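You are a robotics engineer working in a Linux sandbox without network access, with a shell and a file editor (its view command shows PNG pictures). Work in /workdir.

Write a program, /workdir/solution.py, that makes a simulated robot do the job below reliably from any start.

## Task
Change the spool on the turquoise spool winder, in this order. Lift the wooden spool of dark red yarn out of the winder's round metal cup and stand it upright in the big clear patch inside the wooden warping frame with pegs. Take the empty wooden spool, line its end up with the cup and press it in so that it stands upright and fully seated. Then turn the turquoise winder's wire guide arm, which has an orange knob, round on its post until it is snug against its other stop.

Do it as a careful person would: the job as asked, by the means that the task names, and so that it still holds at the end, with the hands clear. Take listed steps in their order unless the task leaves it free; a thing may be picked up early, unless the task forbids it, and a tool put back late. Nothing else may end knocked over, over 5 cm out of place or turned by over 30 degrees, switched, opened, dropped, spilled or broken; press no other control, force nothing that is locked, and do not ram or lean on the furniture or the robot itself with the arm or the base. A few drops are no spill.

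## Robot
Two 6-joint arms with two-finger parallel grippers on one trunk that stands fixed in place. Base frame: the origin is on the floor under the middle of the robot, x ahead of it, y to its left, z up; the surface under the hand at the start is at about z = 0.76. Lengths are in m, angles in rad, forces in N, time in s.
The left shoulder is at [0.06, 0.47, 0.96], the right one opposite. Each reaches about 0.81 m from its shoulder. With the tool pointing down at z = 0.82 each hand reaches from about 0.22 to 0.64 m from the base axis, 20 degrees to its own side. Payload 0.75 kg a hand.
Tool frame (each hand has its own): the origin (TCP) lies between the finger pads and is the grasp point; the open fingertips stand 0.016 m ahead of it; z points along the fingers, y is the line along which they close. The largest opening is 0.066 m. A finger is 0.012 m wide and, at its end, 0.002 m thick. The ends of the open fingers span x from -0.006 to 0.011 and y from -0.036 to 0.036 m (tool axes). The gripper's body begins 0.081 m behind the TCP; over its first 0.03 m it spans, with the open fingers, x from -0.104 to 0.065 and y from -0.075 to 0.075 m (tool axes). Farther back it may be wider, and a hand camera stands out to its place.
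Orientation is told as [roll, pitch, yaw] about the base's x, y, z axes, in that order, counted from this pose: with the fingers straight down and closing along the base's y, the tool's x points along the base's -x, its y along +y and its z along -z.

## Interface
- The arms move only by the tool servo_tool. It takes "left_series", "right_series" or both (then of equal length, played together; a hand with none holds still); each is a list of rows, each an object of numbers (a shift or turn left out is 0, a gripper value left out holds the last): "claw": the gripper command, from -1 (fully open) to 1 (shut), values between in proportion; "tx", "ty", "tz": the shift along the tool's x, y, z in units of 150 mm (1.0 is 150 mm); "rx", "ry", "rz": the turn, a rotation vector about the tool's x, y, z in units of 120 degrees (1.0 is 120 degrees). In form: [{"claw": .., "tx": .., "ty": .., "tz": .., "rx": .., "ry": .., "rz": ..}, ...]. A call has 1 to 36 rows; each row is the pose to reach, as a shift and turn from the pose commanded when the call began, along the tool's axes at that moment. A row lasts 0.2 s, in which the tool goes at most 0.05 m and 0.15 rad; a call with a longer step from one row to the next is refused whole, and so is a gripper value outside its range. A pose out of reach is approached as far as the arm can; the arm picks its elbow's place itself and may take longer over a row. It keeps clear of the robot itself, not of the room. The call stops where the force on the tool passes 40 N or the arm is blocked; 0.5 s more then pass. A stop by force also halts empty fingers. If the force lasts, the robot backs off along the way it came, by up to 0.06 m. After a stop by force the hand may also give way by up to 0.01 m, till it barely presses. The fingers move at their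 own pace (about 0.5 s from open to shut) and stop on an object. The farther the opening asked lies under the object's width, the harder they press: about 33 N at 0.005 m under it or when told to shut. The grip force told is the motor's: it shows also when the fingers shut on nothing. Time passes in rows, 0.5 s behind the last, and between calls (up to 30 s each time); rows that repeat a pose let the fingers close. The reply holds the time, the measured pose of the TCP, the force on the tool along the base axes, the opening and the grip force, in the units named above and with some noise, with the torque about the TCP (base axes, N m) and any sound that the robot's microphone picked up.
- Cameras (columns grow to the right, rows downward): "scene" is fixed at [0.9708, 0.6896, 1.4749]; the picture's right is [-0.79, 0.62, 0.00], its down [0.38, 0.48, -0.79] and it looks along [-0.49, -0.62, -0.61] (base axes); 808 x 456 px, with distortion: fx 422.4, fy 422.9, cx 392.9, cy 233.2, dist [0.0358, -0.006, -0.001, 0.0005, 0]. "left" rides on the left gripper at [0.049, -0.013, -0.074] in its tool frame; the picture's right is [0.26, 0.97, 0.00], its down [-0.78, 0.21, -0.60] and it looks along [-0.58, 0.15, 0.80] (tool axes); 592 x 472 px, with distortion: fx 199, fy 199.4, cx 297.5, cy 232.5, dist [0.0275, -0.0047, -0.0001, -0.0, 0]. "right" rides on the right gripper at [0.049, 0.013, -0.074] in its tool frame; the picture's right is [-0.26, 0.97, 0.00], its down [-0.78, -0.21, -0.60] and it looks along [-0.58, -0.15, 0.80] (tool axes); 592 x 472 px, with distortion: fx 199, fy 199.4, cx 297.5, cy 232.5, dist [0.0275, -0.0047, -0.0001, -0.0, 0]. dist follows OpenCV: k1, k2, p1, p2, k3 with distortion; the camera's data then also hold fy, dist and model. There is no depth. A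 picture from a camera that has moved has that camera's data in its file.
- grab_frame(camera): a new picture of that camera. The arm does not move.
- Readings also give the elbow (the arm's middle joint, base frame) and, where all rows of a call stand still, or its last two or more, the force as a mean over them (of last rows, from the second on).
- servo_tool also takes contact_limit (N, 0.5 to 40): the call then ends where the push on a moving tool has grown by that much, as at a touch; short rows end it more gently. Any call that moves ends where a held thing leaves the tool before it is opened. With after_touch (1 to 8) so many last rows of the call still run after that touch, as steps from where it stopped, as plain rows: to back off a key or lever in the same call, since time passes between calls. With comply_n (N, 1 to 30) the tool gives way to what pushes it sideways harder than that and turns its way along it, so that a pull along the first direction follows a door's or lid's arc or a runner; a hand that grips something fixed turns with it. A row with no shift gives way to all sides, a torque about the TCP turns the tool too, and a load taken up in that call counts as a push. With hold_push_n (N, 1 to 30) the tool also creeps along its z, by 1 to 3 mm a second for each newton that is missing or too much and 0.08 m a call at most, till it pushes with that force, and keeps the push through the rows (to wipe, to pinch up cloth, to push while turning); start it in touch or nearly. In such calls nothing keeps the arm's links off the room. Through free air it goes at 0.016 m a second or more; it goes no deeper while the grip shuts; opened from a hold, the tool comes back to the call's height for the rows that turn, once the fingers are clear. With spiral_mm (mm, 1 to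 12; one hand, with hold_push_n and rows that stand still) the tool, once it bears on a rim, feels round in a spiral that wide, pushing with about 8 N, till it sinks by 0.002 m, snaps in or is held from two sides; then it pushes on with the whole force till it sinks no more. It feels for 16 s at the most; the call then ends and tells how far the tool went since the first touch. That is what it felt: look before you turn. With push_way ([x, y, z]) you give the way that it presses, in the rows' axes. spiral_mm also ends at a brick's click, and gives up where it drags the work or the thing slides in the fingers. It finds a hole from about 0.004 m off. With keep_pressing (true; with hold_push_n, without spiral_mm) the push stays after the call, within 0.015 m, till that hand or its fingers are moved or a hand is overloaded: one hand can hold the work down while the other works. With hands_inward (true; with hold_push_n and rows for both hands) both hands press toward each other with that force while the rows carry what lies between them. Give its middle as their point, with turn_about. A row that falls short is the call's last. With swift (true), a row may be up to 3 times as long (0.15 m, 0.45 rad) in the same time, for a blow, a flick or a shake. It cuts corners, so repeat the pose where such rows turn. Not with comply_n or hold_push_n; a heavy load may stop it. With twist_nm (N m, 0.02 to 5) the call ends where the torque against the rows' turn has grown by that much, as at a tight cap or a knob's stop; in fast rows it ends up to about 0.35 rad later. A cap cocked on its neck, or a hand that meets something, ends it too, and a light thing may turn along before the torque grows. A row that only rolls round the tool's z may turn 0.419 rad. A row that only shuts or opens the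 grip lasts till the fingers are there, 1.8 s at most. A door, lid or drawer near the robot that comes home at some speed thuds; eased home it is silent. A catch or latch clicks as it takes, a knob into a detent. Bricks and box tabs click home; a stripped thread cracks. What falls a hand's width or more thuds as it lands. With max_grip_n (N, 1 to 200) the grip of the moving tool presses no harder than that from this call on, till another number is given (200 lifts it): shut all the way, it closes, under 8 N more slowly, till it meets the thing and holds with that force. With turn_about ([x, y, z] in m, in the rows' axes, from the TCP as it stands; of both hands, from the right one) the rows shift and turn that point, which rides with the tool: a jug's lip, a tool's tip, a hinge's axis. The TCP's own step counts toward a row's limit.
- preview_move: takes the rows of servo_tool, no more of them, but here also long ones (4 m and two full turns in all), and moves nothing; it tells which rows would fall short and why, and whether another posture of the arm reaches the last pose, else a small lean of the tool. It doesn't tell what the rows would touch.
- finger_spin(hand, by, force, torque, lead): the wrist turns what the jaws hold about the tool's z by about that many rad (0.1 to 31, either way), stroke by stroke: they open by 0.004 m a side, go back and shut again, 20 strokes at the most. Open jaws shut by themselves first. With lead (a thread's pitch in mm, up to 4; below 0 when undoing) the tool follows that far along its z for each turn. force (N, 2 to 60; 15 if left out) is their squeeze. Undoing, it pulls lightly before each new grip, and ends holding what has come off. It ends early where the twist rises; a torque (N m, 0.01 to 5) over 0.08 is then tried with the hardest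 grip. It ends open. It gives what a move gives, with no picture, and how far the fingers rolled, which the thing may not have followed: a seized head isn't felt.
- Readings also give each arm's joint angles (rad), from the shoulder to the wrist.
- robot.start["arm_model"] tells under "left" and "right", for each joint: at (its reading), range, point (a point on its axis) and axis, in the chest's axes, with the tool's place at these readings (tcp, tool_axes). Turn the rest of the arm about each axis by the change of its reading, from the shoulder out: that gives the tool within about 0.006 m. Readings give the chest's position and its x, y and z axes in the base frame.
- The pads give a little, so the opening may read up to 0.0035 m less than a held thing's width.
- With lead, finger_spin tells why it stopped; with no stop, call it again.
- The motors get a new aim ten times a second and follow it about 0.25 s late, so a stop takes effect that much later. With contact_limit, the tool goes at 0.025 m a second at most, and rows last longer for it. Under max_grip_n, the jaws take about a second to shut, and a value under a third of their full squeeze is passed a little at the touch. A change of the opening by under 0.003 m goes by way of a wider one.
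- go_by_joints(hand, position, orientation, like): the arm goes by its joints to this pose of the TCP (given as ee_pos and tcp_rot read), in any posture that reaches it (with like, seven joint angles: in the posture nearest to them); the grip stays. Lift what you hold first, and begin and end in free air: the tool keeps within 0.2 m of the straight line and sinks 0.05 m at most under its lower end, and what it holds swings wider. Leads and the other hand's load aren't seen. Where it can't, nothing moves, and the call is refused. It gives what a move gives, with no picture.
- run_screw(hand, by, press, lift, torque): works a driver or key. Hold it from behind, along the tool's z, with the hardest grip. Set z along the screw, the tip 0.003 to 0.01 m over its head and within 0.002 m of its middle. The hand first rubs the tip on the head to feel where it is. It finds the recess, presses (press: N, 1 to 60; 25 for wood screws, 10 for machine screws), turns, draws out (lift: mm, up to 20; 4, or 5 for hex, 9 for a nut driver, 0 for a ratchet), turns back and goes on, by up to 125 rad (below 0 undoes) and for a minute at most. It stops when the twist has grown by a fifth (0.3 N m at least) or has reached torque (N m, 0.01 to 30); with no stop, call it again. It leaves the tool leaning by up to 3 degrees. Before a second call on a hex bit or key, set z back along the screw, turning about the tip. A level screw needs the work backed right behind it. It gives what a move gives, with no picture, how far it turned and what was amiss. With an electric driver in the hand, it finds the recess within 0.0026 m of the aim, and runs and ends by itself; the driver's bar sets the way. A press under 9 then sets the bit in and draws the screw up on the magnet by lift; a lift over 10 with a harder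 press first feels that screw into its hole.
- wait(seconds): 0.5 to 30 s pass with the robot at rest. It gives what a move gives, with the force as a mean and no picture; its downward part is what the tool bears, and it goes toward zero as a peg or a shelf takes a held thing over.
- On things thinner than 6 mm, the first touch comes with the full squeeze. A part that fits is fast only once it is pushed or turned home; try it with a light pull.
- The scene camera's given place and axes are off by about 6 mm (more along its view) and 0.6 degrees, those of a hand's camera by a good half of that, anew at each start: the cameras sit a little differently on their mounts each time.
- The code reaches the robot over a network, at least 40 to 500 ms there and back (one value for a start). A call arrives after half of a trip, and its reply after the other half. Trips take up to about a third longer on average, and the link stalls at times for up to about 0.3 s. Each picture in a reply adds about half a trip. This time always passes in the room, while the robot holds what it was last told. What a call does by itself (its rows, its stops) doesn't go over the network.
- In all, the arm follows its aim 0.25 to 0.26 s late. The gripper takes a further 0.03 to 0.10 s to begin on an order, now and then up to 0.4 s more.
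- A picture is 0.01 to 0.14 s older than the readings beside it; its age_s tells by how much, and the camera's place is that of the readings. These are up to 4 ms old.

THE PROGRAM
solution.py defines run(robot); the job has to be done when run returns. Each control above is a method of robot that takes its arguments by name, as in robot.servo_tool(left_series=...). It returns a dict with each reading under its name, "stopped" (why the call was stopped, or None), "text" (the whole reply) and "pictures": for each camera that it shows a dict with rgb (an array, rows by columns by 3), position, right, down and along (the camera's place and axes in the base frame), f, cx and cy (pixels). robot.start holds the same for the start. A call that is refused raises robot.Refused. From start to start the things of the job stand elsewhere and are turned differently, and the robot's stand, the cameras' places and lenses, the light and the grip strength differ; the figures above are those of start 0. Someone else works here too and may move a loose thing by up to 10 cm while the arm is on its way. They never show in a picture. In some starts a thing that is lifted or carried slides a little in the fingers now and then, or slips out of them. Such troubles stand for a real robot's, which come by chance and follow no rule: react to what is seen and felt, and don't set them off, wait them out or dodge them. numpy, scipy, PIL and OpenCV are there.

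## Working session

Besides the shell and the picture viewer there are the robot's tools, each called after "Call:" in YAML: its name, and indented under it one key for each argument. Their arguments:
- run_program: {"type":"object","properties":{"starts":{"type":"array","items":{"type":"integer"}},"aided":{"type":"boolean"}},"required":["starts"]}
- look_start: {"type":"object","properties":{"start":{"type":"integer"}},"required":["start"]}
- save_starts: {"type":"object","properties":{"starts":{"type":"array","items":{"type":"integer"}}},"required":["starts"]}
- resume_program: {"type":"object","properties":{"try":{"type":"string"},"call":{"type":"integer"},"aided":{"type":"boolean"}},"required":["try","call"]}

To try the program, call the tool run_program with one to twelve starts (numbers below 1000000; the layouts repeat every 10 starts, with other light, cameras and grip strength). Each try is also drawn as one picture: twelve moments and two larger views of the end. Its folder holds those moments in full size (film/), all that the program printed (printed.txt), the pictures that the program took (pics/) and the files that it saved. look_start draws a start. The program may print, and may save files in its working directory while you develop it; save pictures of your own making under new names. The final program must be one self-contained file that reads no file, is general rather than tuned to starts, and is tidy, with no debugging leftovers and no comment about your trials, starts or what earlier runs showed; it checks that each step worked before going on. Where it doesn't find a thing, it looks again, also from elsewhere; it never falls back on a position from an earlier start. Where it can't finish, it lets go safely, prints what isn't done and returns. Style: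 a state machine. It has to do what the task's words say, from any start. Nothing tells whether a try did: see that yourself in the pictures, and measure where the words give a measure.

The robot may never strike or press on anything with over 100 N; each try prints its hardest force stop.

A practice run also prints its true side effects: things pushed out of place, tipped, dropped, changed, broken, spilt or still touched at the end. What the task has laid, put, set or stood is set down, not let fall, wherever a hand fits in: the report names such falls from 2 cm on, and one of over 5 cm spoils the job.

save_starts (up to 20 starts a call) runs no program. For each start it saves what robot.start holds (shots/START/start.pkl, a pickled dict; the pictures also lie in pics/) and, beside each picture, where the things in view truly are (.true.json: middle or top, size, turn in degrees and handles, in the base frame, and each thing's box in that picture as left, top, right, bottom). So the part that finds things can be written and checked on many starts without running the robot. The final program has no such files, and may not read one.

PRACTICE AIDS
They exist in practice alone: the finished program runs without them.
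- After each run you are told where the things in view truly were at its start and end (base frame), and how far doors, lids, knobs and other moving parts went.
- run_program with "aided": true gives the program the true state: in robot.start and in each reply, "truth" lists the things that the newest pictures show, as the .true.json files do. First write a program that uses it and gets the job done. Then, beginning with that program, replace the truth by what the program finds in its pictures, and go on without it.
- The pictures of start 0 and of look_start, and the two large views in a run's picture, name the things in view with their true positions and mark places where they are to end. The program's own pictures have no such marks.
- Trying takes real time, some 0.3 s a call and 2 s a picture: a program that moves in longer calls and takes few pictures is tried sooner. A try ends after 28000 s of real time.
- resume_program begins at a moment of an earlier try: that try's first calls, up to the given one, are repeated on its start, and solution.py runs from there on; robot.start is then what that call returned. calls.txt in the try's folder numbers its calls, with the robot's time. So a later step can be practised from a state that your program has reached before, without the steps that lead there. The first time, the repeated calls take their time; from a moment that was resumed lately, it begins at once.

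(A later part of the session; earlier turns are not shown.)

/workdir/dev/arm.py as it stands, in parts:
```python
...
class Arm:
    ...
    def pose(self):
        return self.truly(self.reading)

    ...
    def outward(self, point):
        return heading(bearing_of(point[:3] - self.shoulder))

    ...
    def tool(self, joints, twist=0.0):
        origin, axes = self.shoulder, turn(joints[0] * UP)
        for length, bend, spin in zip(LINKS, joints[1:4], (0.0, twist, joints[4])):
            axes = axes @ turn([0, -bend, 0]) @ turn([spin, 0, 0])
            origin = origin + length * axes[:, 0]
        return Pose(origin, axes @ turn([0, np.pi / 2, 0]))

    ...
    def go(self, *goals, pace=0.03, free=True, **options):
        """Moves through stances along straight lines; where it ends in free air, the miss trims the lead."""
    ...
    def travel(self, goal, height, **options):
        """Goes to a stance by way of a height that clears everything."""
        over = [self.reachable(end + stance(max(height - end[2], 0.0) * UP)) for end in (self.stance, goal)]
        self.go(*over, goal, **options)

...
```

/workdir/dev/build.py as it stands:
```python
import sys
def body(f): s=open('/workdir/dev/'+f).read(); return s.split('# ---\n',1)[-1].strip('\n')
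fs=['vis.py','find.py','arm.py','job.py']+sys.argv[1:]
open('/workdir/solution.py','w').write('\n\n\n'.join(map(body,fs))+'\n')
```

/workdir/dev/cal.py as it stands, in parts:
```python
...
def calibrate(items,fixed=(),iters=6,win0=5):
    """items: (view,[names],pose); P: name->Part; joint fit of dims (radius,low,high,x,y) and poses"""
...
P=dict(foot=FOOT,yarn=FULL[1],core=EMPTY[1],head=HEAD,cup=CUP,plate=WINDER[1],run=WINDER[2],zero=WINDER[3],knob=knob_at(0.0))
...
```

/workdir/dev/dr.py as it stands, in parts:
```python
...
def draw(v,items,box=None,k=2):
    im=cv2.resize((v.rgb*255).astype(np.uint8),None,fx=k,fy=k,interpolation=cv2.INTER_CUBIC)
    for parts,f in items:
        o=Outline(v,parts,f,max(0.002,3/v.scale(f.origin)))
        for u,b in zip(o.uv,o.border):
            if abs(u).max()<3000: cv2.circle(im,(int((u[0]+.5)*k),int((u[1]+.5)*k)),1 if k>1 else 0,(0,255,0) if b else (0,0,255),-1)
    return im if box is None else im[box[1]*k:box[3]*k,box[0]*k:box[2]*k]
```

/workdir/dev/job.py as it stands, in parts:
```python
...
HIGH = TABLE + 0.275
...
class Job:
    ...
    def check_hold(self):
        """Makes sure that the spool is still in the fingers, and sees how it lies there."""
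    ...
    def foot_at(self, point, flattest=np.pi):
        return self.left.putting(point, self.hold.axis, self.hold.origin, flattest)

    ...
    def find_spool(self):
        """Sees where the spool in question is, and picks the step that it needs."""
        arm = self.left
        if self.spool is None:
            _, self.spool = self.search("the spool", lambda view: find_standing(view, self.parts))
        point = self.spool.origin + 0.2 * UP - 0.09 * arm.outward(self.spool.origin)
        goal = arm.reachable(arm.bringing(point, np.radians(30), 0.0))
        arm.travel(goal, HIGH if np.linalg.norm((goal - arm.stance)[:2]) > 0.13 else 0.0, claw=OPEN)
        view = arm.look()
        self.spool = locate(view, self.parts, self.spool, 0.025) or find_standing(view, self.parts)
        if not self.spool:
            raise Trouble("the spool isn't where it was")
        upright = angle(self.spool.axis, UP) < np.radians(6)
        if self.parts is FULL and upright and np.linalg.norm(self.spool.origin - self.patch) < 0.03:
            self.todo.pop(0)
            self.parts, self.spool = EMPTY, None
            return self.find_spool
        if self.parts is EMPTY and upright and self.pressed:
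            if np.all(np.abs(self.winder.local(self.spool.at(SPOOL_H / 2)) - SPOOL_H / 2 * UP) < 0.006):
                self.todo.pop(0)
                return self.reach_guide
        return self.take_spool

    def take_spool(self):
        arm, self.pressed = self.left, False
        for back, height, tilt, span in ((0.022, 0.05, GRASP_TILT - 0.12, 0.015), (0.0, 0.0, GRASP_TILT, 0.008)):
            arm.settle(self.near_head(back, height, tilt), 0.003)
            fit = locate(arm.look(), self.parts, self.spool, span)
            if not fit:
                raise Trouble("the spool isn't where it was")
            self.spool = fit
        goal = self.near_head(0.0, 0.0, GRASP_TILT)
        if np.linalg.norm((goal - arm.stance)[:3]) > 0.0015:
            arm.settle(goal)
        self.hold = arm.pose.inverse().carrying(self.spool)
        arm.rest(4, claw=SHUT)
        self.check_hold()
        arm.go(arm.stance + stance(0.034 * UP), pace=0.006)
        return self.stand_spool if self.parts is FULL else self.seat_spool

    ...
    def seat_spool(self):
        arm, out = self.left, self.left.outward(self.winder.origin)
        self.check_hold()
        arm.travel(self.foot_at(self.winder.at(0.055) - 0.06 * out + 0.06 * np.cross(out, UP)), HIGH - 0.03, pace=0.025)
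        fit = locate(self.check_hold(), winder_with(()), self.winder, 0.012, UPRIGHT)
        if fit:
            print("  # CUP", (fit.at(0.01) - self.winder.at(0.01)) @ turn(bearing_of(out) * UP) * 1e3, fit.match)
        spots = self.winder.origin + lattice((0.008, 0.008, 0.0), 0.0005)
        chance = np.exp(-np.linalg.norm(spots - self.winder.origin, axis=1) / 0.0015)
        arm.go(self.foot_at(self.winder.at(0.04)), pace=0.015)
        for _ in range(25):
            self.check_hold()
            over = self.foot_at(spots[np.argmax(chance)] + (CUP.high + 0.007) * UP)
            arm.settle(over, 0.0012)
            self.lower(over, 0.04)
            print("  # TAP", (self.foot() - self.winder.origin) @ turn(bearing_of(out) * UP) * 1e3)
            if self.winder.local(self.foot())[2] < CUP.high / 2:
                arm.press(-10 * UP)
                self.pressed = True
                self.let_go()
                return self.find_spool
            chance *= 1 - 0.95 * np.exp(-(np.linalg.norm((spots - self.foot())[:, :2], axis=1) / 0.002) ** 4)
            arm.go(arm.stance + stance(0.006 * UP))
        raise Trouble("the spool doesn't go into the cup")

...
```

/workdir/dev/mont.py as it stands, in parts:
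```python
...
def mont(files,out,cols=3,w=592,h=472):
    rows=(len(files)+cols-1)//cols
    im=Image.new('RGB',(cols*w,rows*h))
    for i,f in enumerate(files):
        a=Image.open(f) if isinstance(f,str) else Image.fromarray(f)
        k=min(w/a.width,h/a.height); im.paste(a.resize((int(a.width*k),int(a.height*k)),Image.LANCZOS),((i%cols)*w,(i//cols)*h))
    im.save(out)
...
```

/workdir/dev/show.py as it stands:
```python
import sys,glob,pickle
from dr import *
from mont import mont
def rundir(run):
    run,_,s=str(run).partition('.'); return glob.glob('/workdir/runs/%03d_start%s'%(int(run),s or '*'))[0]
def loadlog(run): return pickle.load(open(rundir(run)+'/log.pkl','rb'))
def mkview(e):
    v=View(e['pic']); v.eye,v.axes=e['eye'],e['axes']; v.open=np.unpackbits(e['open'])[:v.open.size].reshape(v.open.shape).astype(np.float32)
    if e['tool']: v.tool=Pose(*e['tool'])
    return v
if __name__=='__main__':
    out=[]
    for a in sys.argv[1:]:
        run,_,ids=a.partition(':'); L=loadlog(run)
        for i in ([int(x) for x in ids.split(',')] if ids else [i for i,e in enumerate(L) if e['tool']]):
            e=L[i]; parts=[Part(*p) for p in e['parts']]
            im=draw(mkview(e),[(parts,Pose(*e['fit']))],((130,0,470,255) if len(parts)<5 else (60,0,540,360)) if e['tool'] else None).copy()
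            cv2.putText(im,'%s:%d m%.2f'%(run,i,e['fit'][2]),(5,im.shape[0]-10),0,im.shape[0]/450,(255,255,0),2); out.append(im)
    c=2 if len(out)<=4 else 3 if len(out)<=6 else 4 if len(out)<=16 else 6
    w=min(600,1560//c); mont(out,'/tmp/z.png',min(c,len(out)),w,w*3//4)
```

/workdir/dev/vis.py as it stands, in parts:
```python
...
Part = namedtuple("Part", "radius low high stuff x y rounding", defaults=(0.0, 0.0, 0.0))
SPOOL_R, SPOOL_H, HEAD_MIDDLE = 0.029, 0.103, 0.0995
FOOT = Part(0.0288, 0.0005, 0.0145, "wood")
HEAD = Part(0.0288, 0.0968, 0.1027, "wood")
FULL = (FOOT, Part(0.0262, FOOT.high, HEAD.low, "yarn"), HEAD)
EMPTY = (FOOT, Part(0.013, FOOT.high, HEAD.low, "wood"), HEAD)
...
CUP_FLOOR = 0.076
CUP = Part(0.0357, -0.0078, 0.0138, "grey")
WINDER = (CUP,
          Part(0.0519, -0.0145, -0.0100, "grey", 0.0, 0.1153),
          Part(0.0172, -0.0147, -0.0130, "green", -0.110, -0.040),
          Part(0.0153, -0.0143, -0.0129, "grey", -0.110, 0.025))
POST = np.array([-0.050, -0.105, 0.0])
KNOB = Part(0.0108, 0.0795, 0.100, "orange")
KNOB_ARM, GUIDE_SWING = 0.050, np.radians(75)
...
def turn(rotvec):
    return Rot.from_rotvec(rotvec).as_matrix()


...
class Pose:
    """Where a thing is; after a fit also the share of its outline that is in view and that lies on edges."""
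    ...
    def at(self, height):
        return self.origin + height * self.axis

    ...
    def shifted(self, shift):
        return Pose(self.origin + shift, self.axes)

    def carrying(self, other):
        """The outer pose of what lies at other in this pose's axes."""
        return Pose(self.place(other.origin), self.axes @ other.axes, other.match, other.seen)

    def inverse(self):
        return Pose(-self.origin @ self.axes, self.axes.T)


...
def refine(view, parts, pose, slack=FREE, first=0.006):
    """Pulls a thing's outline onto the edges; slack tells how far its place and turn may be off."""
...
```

```bash
cd /workdir/dev && export OMP_NUM_THREADS=1 && cat > h3.py <<'E'
from cal import *
sets={'10.7':(24,25,26,28,32,35,37,38,40,41),'11.7':(25,26,30,34,41,51,52,54,56,58,61),'11.9':(24,25,26,28,30,32,34,35,41,42,43,45,47,49,52)}
P['head']=Part(0.029,0.0955,0.103,'wood',rounding=0.0015); P['foot']=Part(0.029,0.0,0.015,'wood',rounding=0.0015)
P['core']=P['core']._replace(low=0.0145,high=0.097); P['yarn']=P['yarn']._replace(low=0.0145,high=0.097)
items=[]; tags=[]
for run,ids in sets.items():
    L=loadlog(run)
    for i in ids:
        e=L[i]; f=Pose(*e['fit']); ns=F if e['parts'][1][3]=='yarn' else E; v=mkview(e)
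        ps=[P[a] for a in ns]
        c=[refine(v,ps,refine(v,ps,Pose(f.origin,turn(t*v.tool.axes[:,1])@f.axes))) for t in (-0.07,0,0.07)]
        f=max(c,key=lambda p:p.match); items.append([v,ns,f]); tags.append('%s:%d %s'%(run,i,e['state']))
calibrate(items,fixed=['cup','plate','run','zero','knob',('head','r'),('head','h')]+[(a,f) for a in ('foot','core','yarn','head') for f in 'xy']+[(a,f) for a in ('core','yarn') for f in 'lhb'],iters=12,win0=4)
print({a:round(P[a].rounding*1e3,2) for a in P}); print(tags)
print({a:np.round(np.array(P[a][:3])*1e3,2).tolist() for a in P})
mont([draw(v,[([P[a] for a in ns],p)],(170,0,450,280),2) for v,ns,p in [items[i] for i in (3,15,16,18,20,30,32,35)]],'/tmp/z.png',4,400,400)
E
python3 h3.py
```

```text
foot [29.1  0.2 10.3  0.   0. ]
yarn [26.4 14.5 97.   0.  -0. ]
core [13.1 14.5 97.  -0.  -0. ]
head [ 29.   95.2 103.    0.    0. ]
cup [35.7 -7.8 13.8  0.   0. ]
plate [ 51.9 -14.5 -10.    0.  115.3]
run [  17.2  -14.7  -13.  -110.   -40. ]
zero [  15.3  -14.3  -12.9 -110.    25. ]
knob [  10.8   79.5  100.     0.  -105. ]
[ 433.  -123.7  835.5] [-0.2 -0.2  0. ] m0.88
[ 433.4 -124.3  835.7] [-0.1 -0.2  0.2] m0.97
[ 433.5 -124.4  836.3] [-0.1 -0.3  0.1] m0.92
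[ 433.8 -124.2  836.4] [-0.3 -0.1 -0.1] m0.89
[626.5 301.1 932.6] [ 0.4  1.7 41.7] m0.94
[707.3 276.9 759.6] [-0.2  0.6 -0.1] m0.97
[707.5 277.  759. ] [-0.2  0.7 -0.1] m0.74
[707.5 276.6 759.3] [-0.2  1.  -0. ] m0.66
[707.7 276.8 758.9] [-0.2  0.7 -0.1] m0.73
[707.7 276.6 759.5] [-0.3  1.  -0.1] m0.67
[ 433.4 -124.1  835.8] [-0.1 -0.2  0.2] m0.98
[ 433.5 -124.3  836.3] [-0.  -0.3  0.2] m0.90
[ 434.3 -122.9  865.2] [-0.1 -0.3  0.5] m0.92
[702.4 277.2 791.9] [ 1.1  2.  41.2] m0.92
[385.4 225.9 757. ] [ 0.2  0.2 -0. ] m1.00
[468.5 189.9 758.3] [ 0.2  0.1 -0.1] m0.96
[469.  189.3 759.1] [0.1 0.1 0. ] m0.87
[469.9 190.3 759.4] [0.1 0.  0.2] m0.85
[468.6 190.7 790.6] [0.2 0.2 0.3] m0.89
[ 351.5 -107.4  890.9] [ -3.1  -3.2 -28.7] m0.93
[ 433.4 -123.7  875.1] [ -2.5  -3.4 -23.4] m0.91
[439.  -24.8 835.3] [-0.1 -0.1 -0.4] m0.84
[438.7 -24.8 836.3] [ 0.1 -0.1 -0.1] m0.97
[438.6 -25.2 836.5] [ 0.1 -0.2 -0.1] m0.96
[438.4 -25.4 836.7] [-0.3  0.3  0.2] m0.89
[437.8 -24.7 867.3] [-0.2  0.7  0.6] m0.92
[632.1 387.  931.8] [ 0.1  1.7 44.9] m0.93
[710.6 377.6 793.3] [ 0.2  1.9 44.8] m0.92
[715.  377.1 757.3] [ 0.1  0.8 -0.2] m0.95
[294.7 235.  758.5] [ 0.4  0.1 -0.2] m1.00
[293.3 232.8 759.1] [0.4 0.  0. ] m1.00
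[296.2 237.4 759.5] [ 0.5 -0.1 -0. ] m0.93
[294.9 236.  760.2] [-0.7  0.8 -0. ] m0.86
[295.  238.3 792.6] [-0.1  0.9 -0.1] m0.86
[354.4 -15.6 890.6] [ -3.   -2.2 -15. ] m0.91
[440.1 -24.7 874.7] [-1.1 -2.1 -9.4] m0.92
{'foot': np.float64(0.35), 'yarn': np.float64(0.0), 'core': 0.0, 'head': np.float64(1.66), 'cup': 0.0, 'plate': 0.0, 'run': 0.0, 'zero': 0.0, 'knob': 0.0}
['10.7:24 find_spool', '10.7:25 take_spool', '10.7:26 take_spool', '10.7:28 take_spool', '10.7:32 stand_spool', '10.7:35 find_spool', '10.7:37 find_spool', '10.7:38 take_spool', '10.7:40 find_spool', '10.7:41 take_spool', '11.7:25 take_spool', '11.7:26 take_spool', '11.7:30 stand_spool', '11.7:34 stand_spool', '11.7:41 find_spool', '11.7:51 take_spool', '11.7:52 take_spool', '11.7:54 take_spool', '11.7:56 seat_spool', '11.7:58 seat_spool', '11.7:61 seat_spool', '11.9:24 find_spool', '11.9:25 take_spool', '11.9:26 take_spool', '11.9:28 take_spool', '11.9:30 stand_spool', '11.9:32 stand_spool', '11.9:34 stand_spool', '11.9:35 find_spool', '11.9:41 find_spool', '11.9:42 take_spool', '11.9:43 take_spool', '11.9:45 take_spool', '11.9:47 seat_spool', '11.9:49 seat_spool', '11.9:52 seat_spool']
{'foot': [29.11, 0.23, 10.25], 'yarn': [26.39, 14.5, 97.0], 'core': [13.06, 14.5, 97.0], 'head': [29.0, 95.2, 103.0], 'cup': [35.7, -7.8, 13.8], 'plate': [51.9, -14.5, -10.0], 'run': [17.2, -14.7, -13.0], 'zero': [15.3, -14.3, -12.9], 'knob': [10.8, 79.5, 100.0]}
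```

View /tmp/z.png

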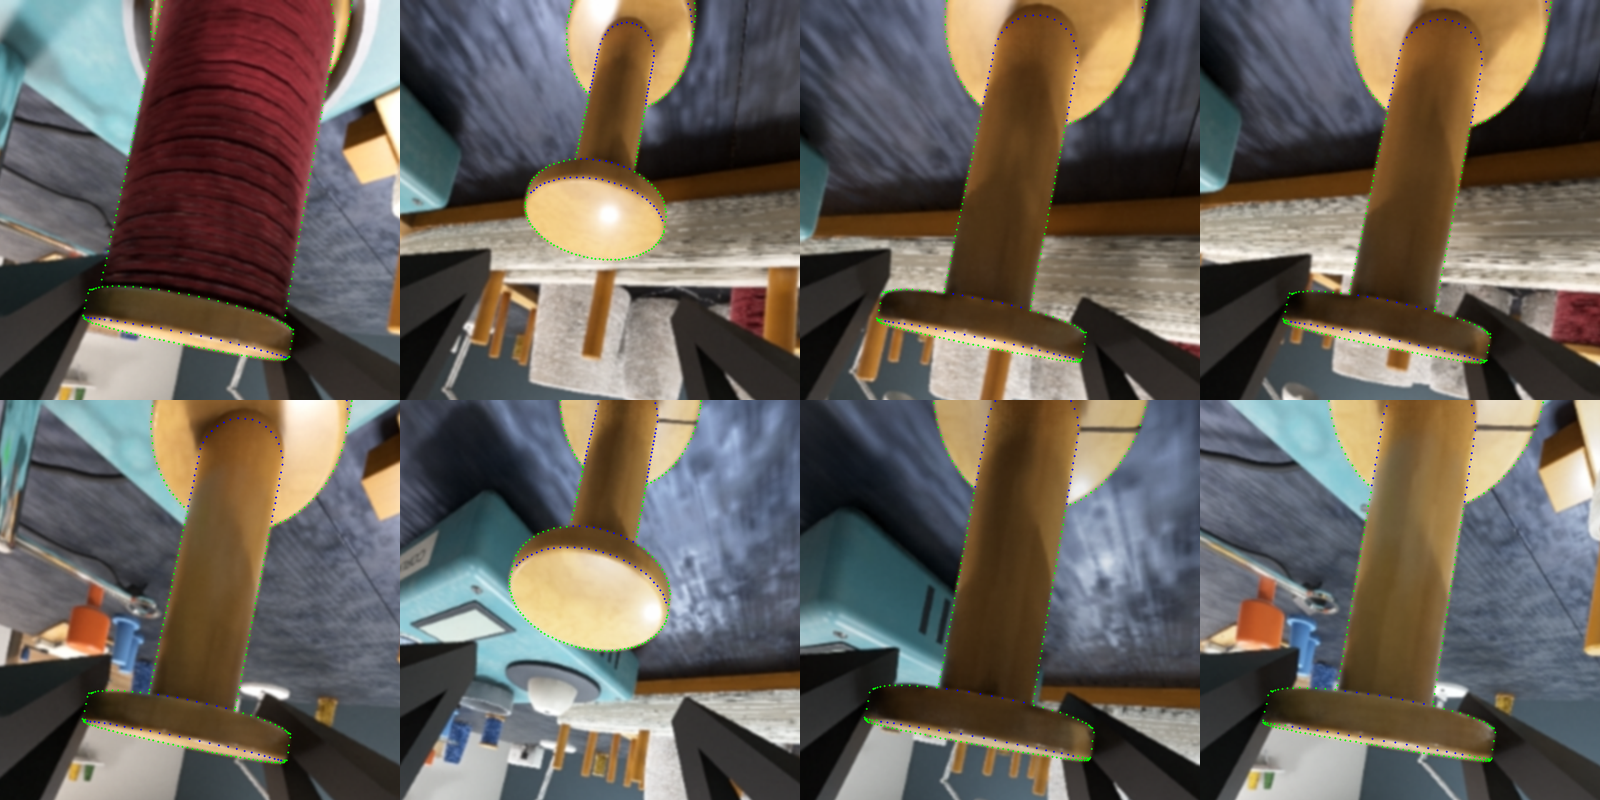

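```bash
cd /workdir/dev && export OMP_NUM_THREADS=1 && python3 - <<'E'
s=open('vis.py').read()
s=s.replace('FOOT = Part(0.0288, 0.0005, 0.0145, "wood")','FOOT = Part(0.029, 0.0, 0.010, "wood", rounding=0.001)')
s=s.replace('HEAD = Part(0.0288, 0.0968, 0.1027, "wood")','HEAD = Part(0.029, 0.095, 0.103, "wood", rounding=0.0017)')
s=s.replace('Part(0.0262,','Part(0.0264,').replace('0.029, 0.103, 0.0995','0.029, 0.103, 0.099')
open('vis.py','w').write(s)
E
cat > h4.py <<'E'
from cal import *
items=[]; tags=[]
for run in ('10.7','11.7','11.9'):
    L=loadlog(run); last={}
    for i,e in enumerate(L):
        if e['tool'] and len(e['parts'])==8 and e['fit'][2]>0.6 or e['tool'] and len(e['parts'])==3 and e['fit'][2]>0.85: last[e['n']]=i
    for i in last.values():
        e=L[i]; sp=F if e['parts'][-2][3]=='yarn' else E; ns=(W if len(e['parts'])==8 else [])+sp; v=mkview(e)
        items.append([v,ns,refine(v,[P[a] for a in ns],Pose(*e['fit']))]); tags.append((run,i,len(ns)))
calibrate(items,fixed=['head','core','yarn',('foot','r')]+[(a,f) for a in ('foot','cup') for f in 'xy']+[('run','y')]+[(a,'b') for a in ('run','zero','plate')],iters=12,win0=4)
print({a:np.round(np.array(P[a][:3]+P[a][4:])*1e3,2).tolist() for a in P}); print(tags)
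w=[it for it in items if len(it[1])==8]
mont([draw(v,[([P[a] for a in ns],p)],(100,0,520,315),2) for v,ns,p in [w[i] for i in (3,4,5,6,7,13)]],'/tmp/z.png',3,520,390)
E
python3 h4.py
```

```text
foot [29.   0.7  9.2  0.   0. ]
yarn [26.4 10.  95.   0.  -0. ]
core [13. 10. 95.  0. -0.]
head [ 29.  95. 103.  -0.   0.]
cup [ 33.1 -11.6   9.6  -0.    0. ]
plate [ 53.2 -15.2 -12.9  -0.1 117. ]
run [  17.5  -15.6  -14.1 -112.   -40. ]
zero [  15.5  -15.   -13.8 -112.    25.6]
knob [  11.2   79.3  100.7    0.2 -105.2]
[ 429.9 -134.   838.7] [-1.9  0.4  0.5] m0.89
[ 433.  -131.8  838.9] [-1.6  0.9  0.5] m0.82
[ 430.5 -134.3  838.9] [-1.8  0.3  0.5] m0.89
[ 433.5 -124.4  835.7] [-0.1 -0.2  0.1] m0.96
[707.1 277.1 759.7] [-0.2  0.7  0. ] m0.85
[ 429.9 -133.9  838.8] [-1.9  0.4  0.5] m0.88
[ 432.9 -131.8  838.9] [-1.6  0.8  0.6] m0.83
[ 430.3 -134.4  838.9] [-1.8  0.3  0.5] m0.88
[ 433.5 -124.2  835.8] [-0.  -0.2  0.2] m0.98
[708.4 278.9 759.2] [-0.1  0.7  0. ] m0.84
[385.6 225.7 757.1] [ 0.1  0.1 -0. ] m1.00
[ 433.  -125.6  834.5] [-0.2 -0.4 -0. ] m0.91
[ 436.7 -126.9  842.4] [-0.8 -3.   2.2] m0.84
[ 430.9 -125.4  843.5] [-0.9 -3.2  2.4] m0.71
[ 437.3 -125.2  842.1] [-0.7 -3.   2.1] m0.84
[423.3 -18.9 837.1] [-0.7  2.7  3.4] m0.87
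[425.6 -19.4 831.8] [-1.   3.8  2.7] m0.82
[427.1 -19.1 838.7] [-0.2  2.3  3.6] m0.87
[438.7 -24.7 836.3] [ 0.2 -0.1 -0.1] m0.98
[438.5 -25.1 836.5] [ 0.2 -0.1 -0.1] m0.96
[714.6 377.1 757.4] [0.2 1.  0. ] m0.85
[294.7 235.  758.7] [ 0.4  0.1 -0. ] m1.00
[293.9 232.3 759. ] [ 0.2 -0.2 -0. ] m1.00
[440.2 -27.2 834.7] [-0.2 -0.2  0. ] m0.97
[444.9 -38.  834.3] [-2.2 -2.2 -0.9] m0.79
[431.5 -26.3 833.4] [-1.1 -1.5  1.6] m0.70
[451.  -40.8 835.1] [-2.8 -3.  -1.4] m0.78
{'foot': [29.0, 0.72, 9.17, 0.0, 0.0, 0.0], 'yarn': [26.4, 10.0, 95.0, 0.0, -0.0, 0.0], 'core': [13.0, 10.0, 95.0, 0.0, -0.0, 0.0], 'head': [29.0, 95.0, 103.0, -0.0, 0.0, 1.7], 'cup': [33.13, -11.56, 9.58, -0.0, 0.0, 0.0], 'plate': [53.18, -15.24, -12.89, -0.05, 116.95, 0.0], 'run': [17.5, -15.62, -14.11, -112.04, -40.0, 0.0], 'zero': [15.47, -14.97, -13.76, -112.02, 25.62, 0.0], 'knob': [11.17, 79.3, 100.72, 0.22, -105.16, 1.1]}
[('10.7', 16, 8), ('10.7', 20, 8), ('10.7', 22, 8), ('10.7', 25, 3), ('10.7', 35, 3), ('11.7', 16, 8), ('11.7', 20, 8), ('11.7', 22, 8), ('11.7', 25, 3), ('11.7', 35, 3), ('11.7', 41, 3), ('11.7', 64, 3), ('11.7', 82, 8), ('11.7', 84, 8), ('11.7', 86, 8), ('11.9', 16, 8), ('11.9', 20, 8), ('11.9', 22, 8), ('11.9', 25, 3), ('11.9', 26, 3), ('11.9', 35, 3), ('11.9', 41, 3), ('11.9', 42, 3), ('11.9', 53, 3), ('11.9', 71, 8), ('11.9', 73, 8), ('11.9', 75, 8)]
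```

View /tmp/z.png

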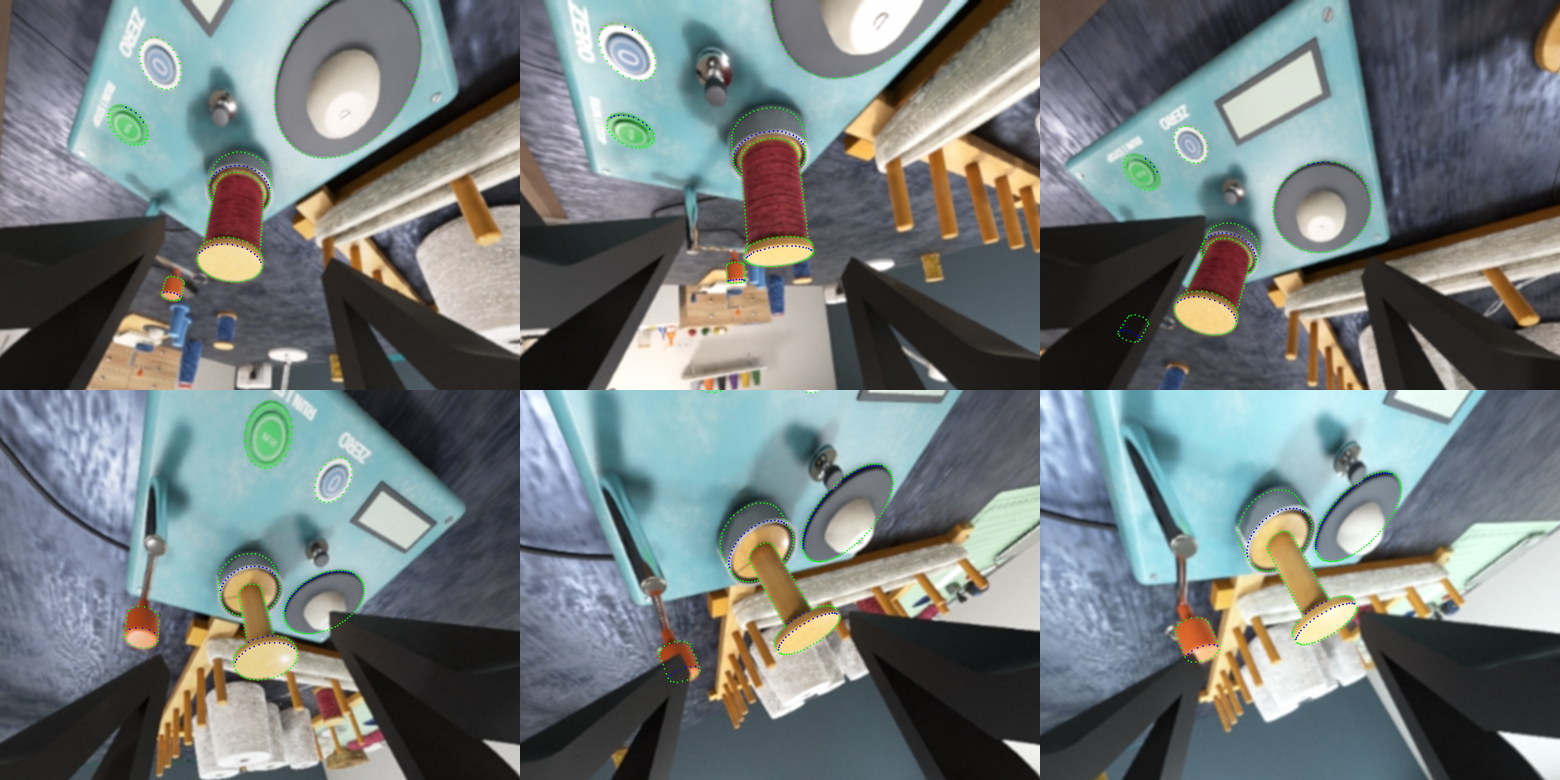

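```bash
cd /workdir/dev && export OMP_NUM_THREADS=1 && sed -i "s/fixed=\['head','core','yarn',('foot','r')\]/fixed=['head','core','yarn','foot',('cup','r'),('cup','h'),('cup','b')]/" h4.py && python3 h4.py | tail -30 | cut -c1-600
```

```text
knob [  11.1   79.7  101.1    0.1 -104.8]
[ 429.1 -133.2  839. ] [-1.7  0.8  0.4] m0.91
[ 432.  -130.2  839.2] [-1.4  1.   0.7] m0.93
[ 429.5 -133.5  839.2] [-1.5  0.7  0.4] m0.94
[ 433.5 -124.4  835.7] [-0.1 -0.2  0.1] m0.96
[706.9 277.1 759.7] [-0.1  0.8  0. ] m0.84
[ 429.1 -133.1  839. ] [-1.7  0.8  0.4] m0.92
[ 432.  -130.3  839.2] [-1.4  1.   0.7] m0.93
[ 429.3 -133.5  839.2] [-1.5  0.7  0.4] m0.94
[ 433.5 -124.2  835.8] [-0.  -0.2  0.2] m0.97
[708.2 278.9 759.2] [-0.1  0.7  0. ] m0.84
[385.4 225.9 757.2] [ 0.2  0.1 -0. ] m1.00
[ 432.9 -125.3  834.7] [-0.2 -0.3 -0. ] m0.90
[ 435.7 -127.8  842.9] [-1.1 -2.7  2. ] m0.81
[ 430.3 -126.   843.6] [-1.2 -3.1  2.4] m0.73
[ 436.4 -126.2  842.4] [-1.  -2.7  1.9] m0.76
[422.5 -18.2 837.4] [-0.6  3.1  3.3] m0.89
[424.6 -18.  832.2] [-0.7  3.9  2.9] m0.88
[426.1 -18.4 839.1] [-0.   2.6  3.5] m0.92
[438.7 -24.7 836.3] [ 0.2 -0.1 -0.2] m0.98
[438.5 -25.  836.5] [ 0.2 -0.1 -0.1] m0.96
[714.5 377.1 757.4] [0.1 1.1 0. ] m0.86
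[294.7 235.1 758.7] [ 0.4  0.1 -0. ] m1.00
[293.9 232.4 759. ] [ 0.2 -0.2 -0. ] m1.00
[440.  -26.9 834.9] [-0.1 -0.1  0. ] m0.97
[444.  -38.8 834.6] [-2.4 -2.  -1.1] m0.73
[430.2 -27.4 833.7] [-1.4 -1.1  1.2] m0.73
[450.1 -41.9 835.6] [-3.  -2.8 -1.6] m0.68
{'foot': [29.0, -0.0, 10.0, 0.0, 0.0, 1.0], 'yarn': [26.4, 10.0, 95.0, 0.0, -0.0, 0.0], 'core': [13.0, 10.0, 95.0, 0.0, -0.0, 0.0], 'head': [29.0, 95.0, 103.0, -0.0, 0.0, 1.7], 'cup': [35.7, -9.35, 13.8, -0.0, 0.0, 0.0], 'plate': [52.56, -14.27, -10.76, -0.43, 116.42, 0.0], 'run': [17.41, -15.15, -13.56, -111.06, -40.0, 0.0], 'zero': [15.38, -14.58, -13.3, -111.09, 25.39, 0.0], 'knob': [11.1, 79.68, 101.07, 0.1, -104.83, 1.1]}
[('10.7', 16, 8), ('10.7', 20, 8), ('10.7', 22, 8), ('10.7', 25, 3), ('10.7', 35, 3), ('11.7', 16, 8), ('11.7', 20, 8), ('11.7', 22, 8), ('11.7', 25, 3), ('11.7', 35, 3), ('11.7', 41, 3), ('11.7', 64, 3), ('11.7', 82, 8), ('11.7', 84, 8), ('11.7', 86, 8), ('11.9', 16, 8), ('11.9', 20, 8), ('11.9', 22, 8), ('11.9', 25, 3), ('11.9', 26, 3), ('11.9', 35, 3), ('11.9', 41, 3), ('11.9', 42, 3), ('11.9', 53, 3), ('11.9', 71, 8), ('11.9', 73, 8), ('11.9', 75, 8)]
```

View /tmp/z.png

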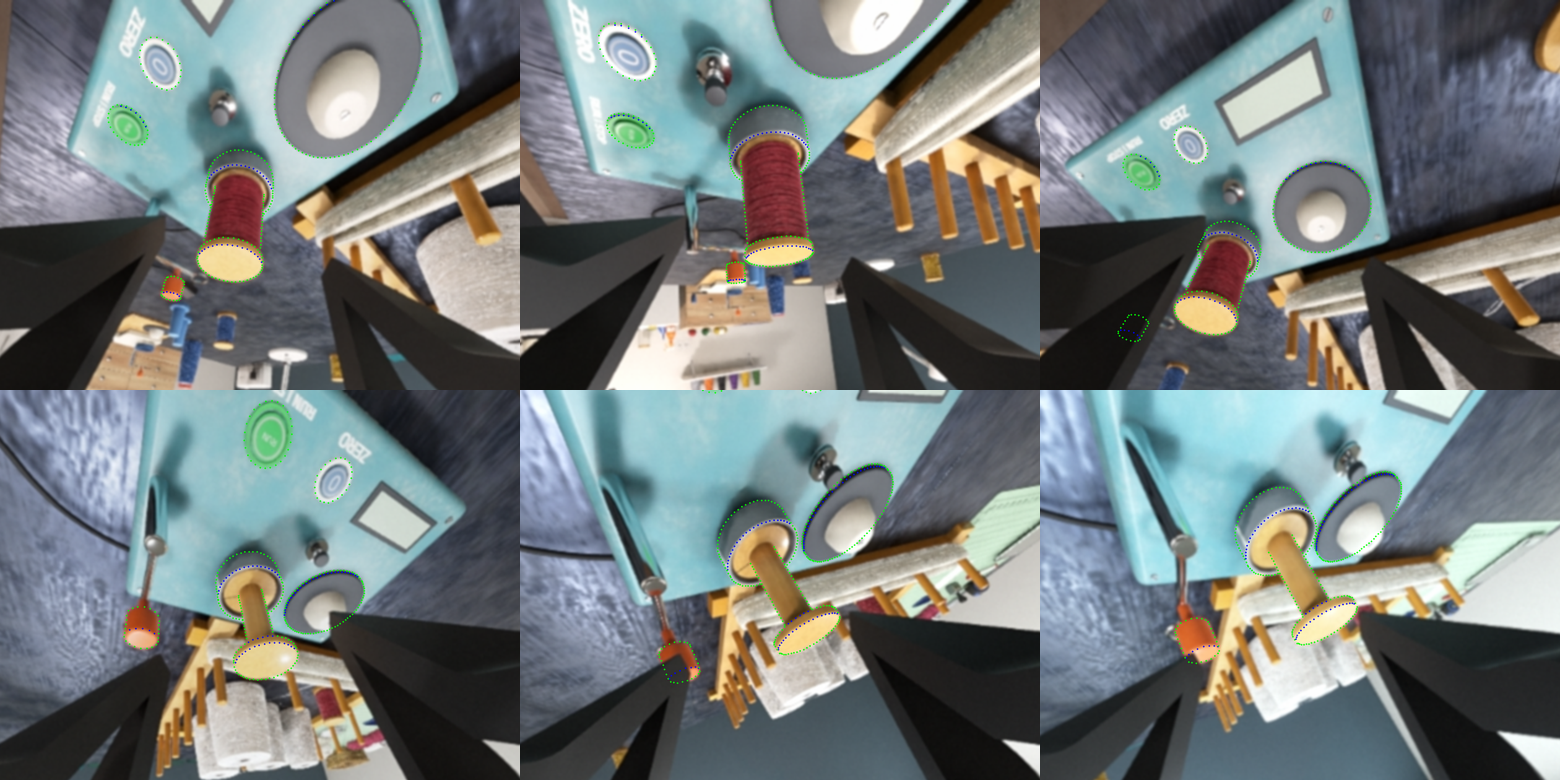

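```bash
cd /workdir/dev && export OMP_NUM_THREADS=1 && python3 - <<'E'
s=open('vis.py').read()
s=s.replace('CUP = Part(0.0357, -0.0078, 0.0138, "grey")','CUP = Part(0.0357, -0.0085, 0.0135, "grey")')
s=s.replace('Part(0.0519, -0.0145, -0.0100, "grey", 0.0, 0.1153)','Part(0.0523, -0.0144, -0.0104, "grey", 0.0, 0.1158)')
s=s.replace('Part(0.0172, -0.0147, -0.0130, "green", -0.110, -0.040)','Part(0.0173, -0.0149, -0.0133, "green", -0.1105, -0.040)')
s=s.replace('Part(0.0153, -0.0143, -0.0129, "grey", -0.110, 0.025)','Part(0.0153, -0.0145, -0.0131, "grey", -0.1105, 0.025)')
s=s.replace('KNOB = Part(0.0108, 0.0795, 0.100, "orange")','KNOB = Part(0.011, 0.0795, 0.1007, "orange", rounding=0.001)')
open('vis.py','w').write(s)
s=open('job.py').read()
a=s.index("        arm, out = self.left, self.left.outward(self.winder.origin)\n        self.check_hold()")
b=s.index("        spots = self.winder.origin")
s=s[:a]+"""        arm = self.left
        self.check_hold()
        arm.travel(self.foot_at(self.winder.at(0.045)), HIGH - 0.03, pace=0.025)
"""+s[b:]
s=s.replace("        arm.go(self.foot_at(self.winder.at(0.04)), pace=0.015)\n","")
s=s.replace("""        self.hold = arm.pose.inverse().carrying(self.spool)
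""","""        if self.parts is FULL and np.linalg.norm(self.spool.origin - self.winder.origin) < 0.005:
            print("  # CUP", (self.spool.origin - self.winder.origin) * 1e3)
            self.winder = self.winder.shifted(self.spool.origin - self.winder.origin)
        self.hold = arm.pose.inverse().carrying(self.spool)
""")
open('job.py','w').write(s)
E
python3 build.py dbg.py && python3 -c "import sys; sys.path.insert(0,'/workdir'); import solution"
```

```text
(no output)
```

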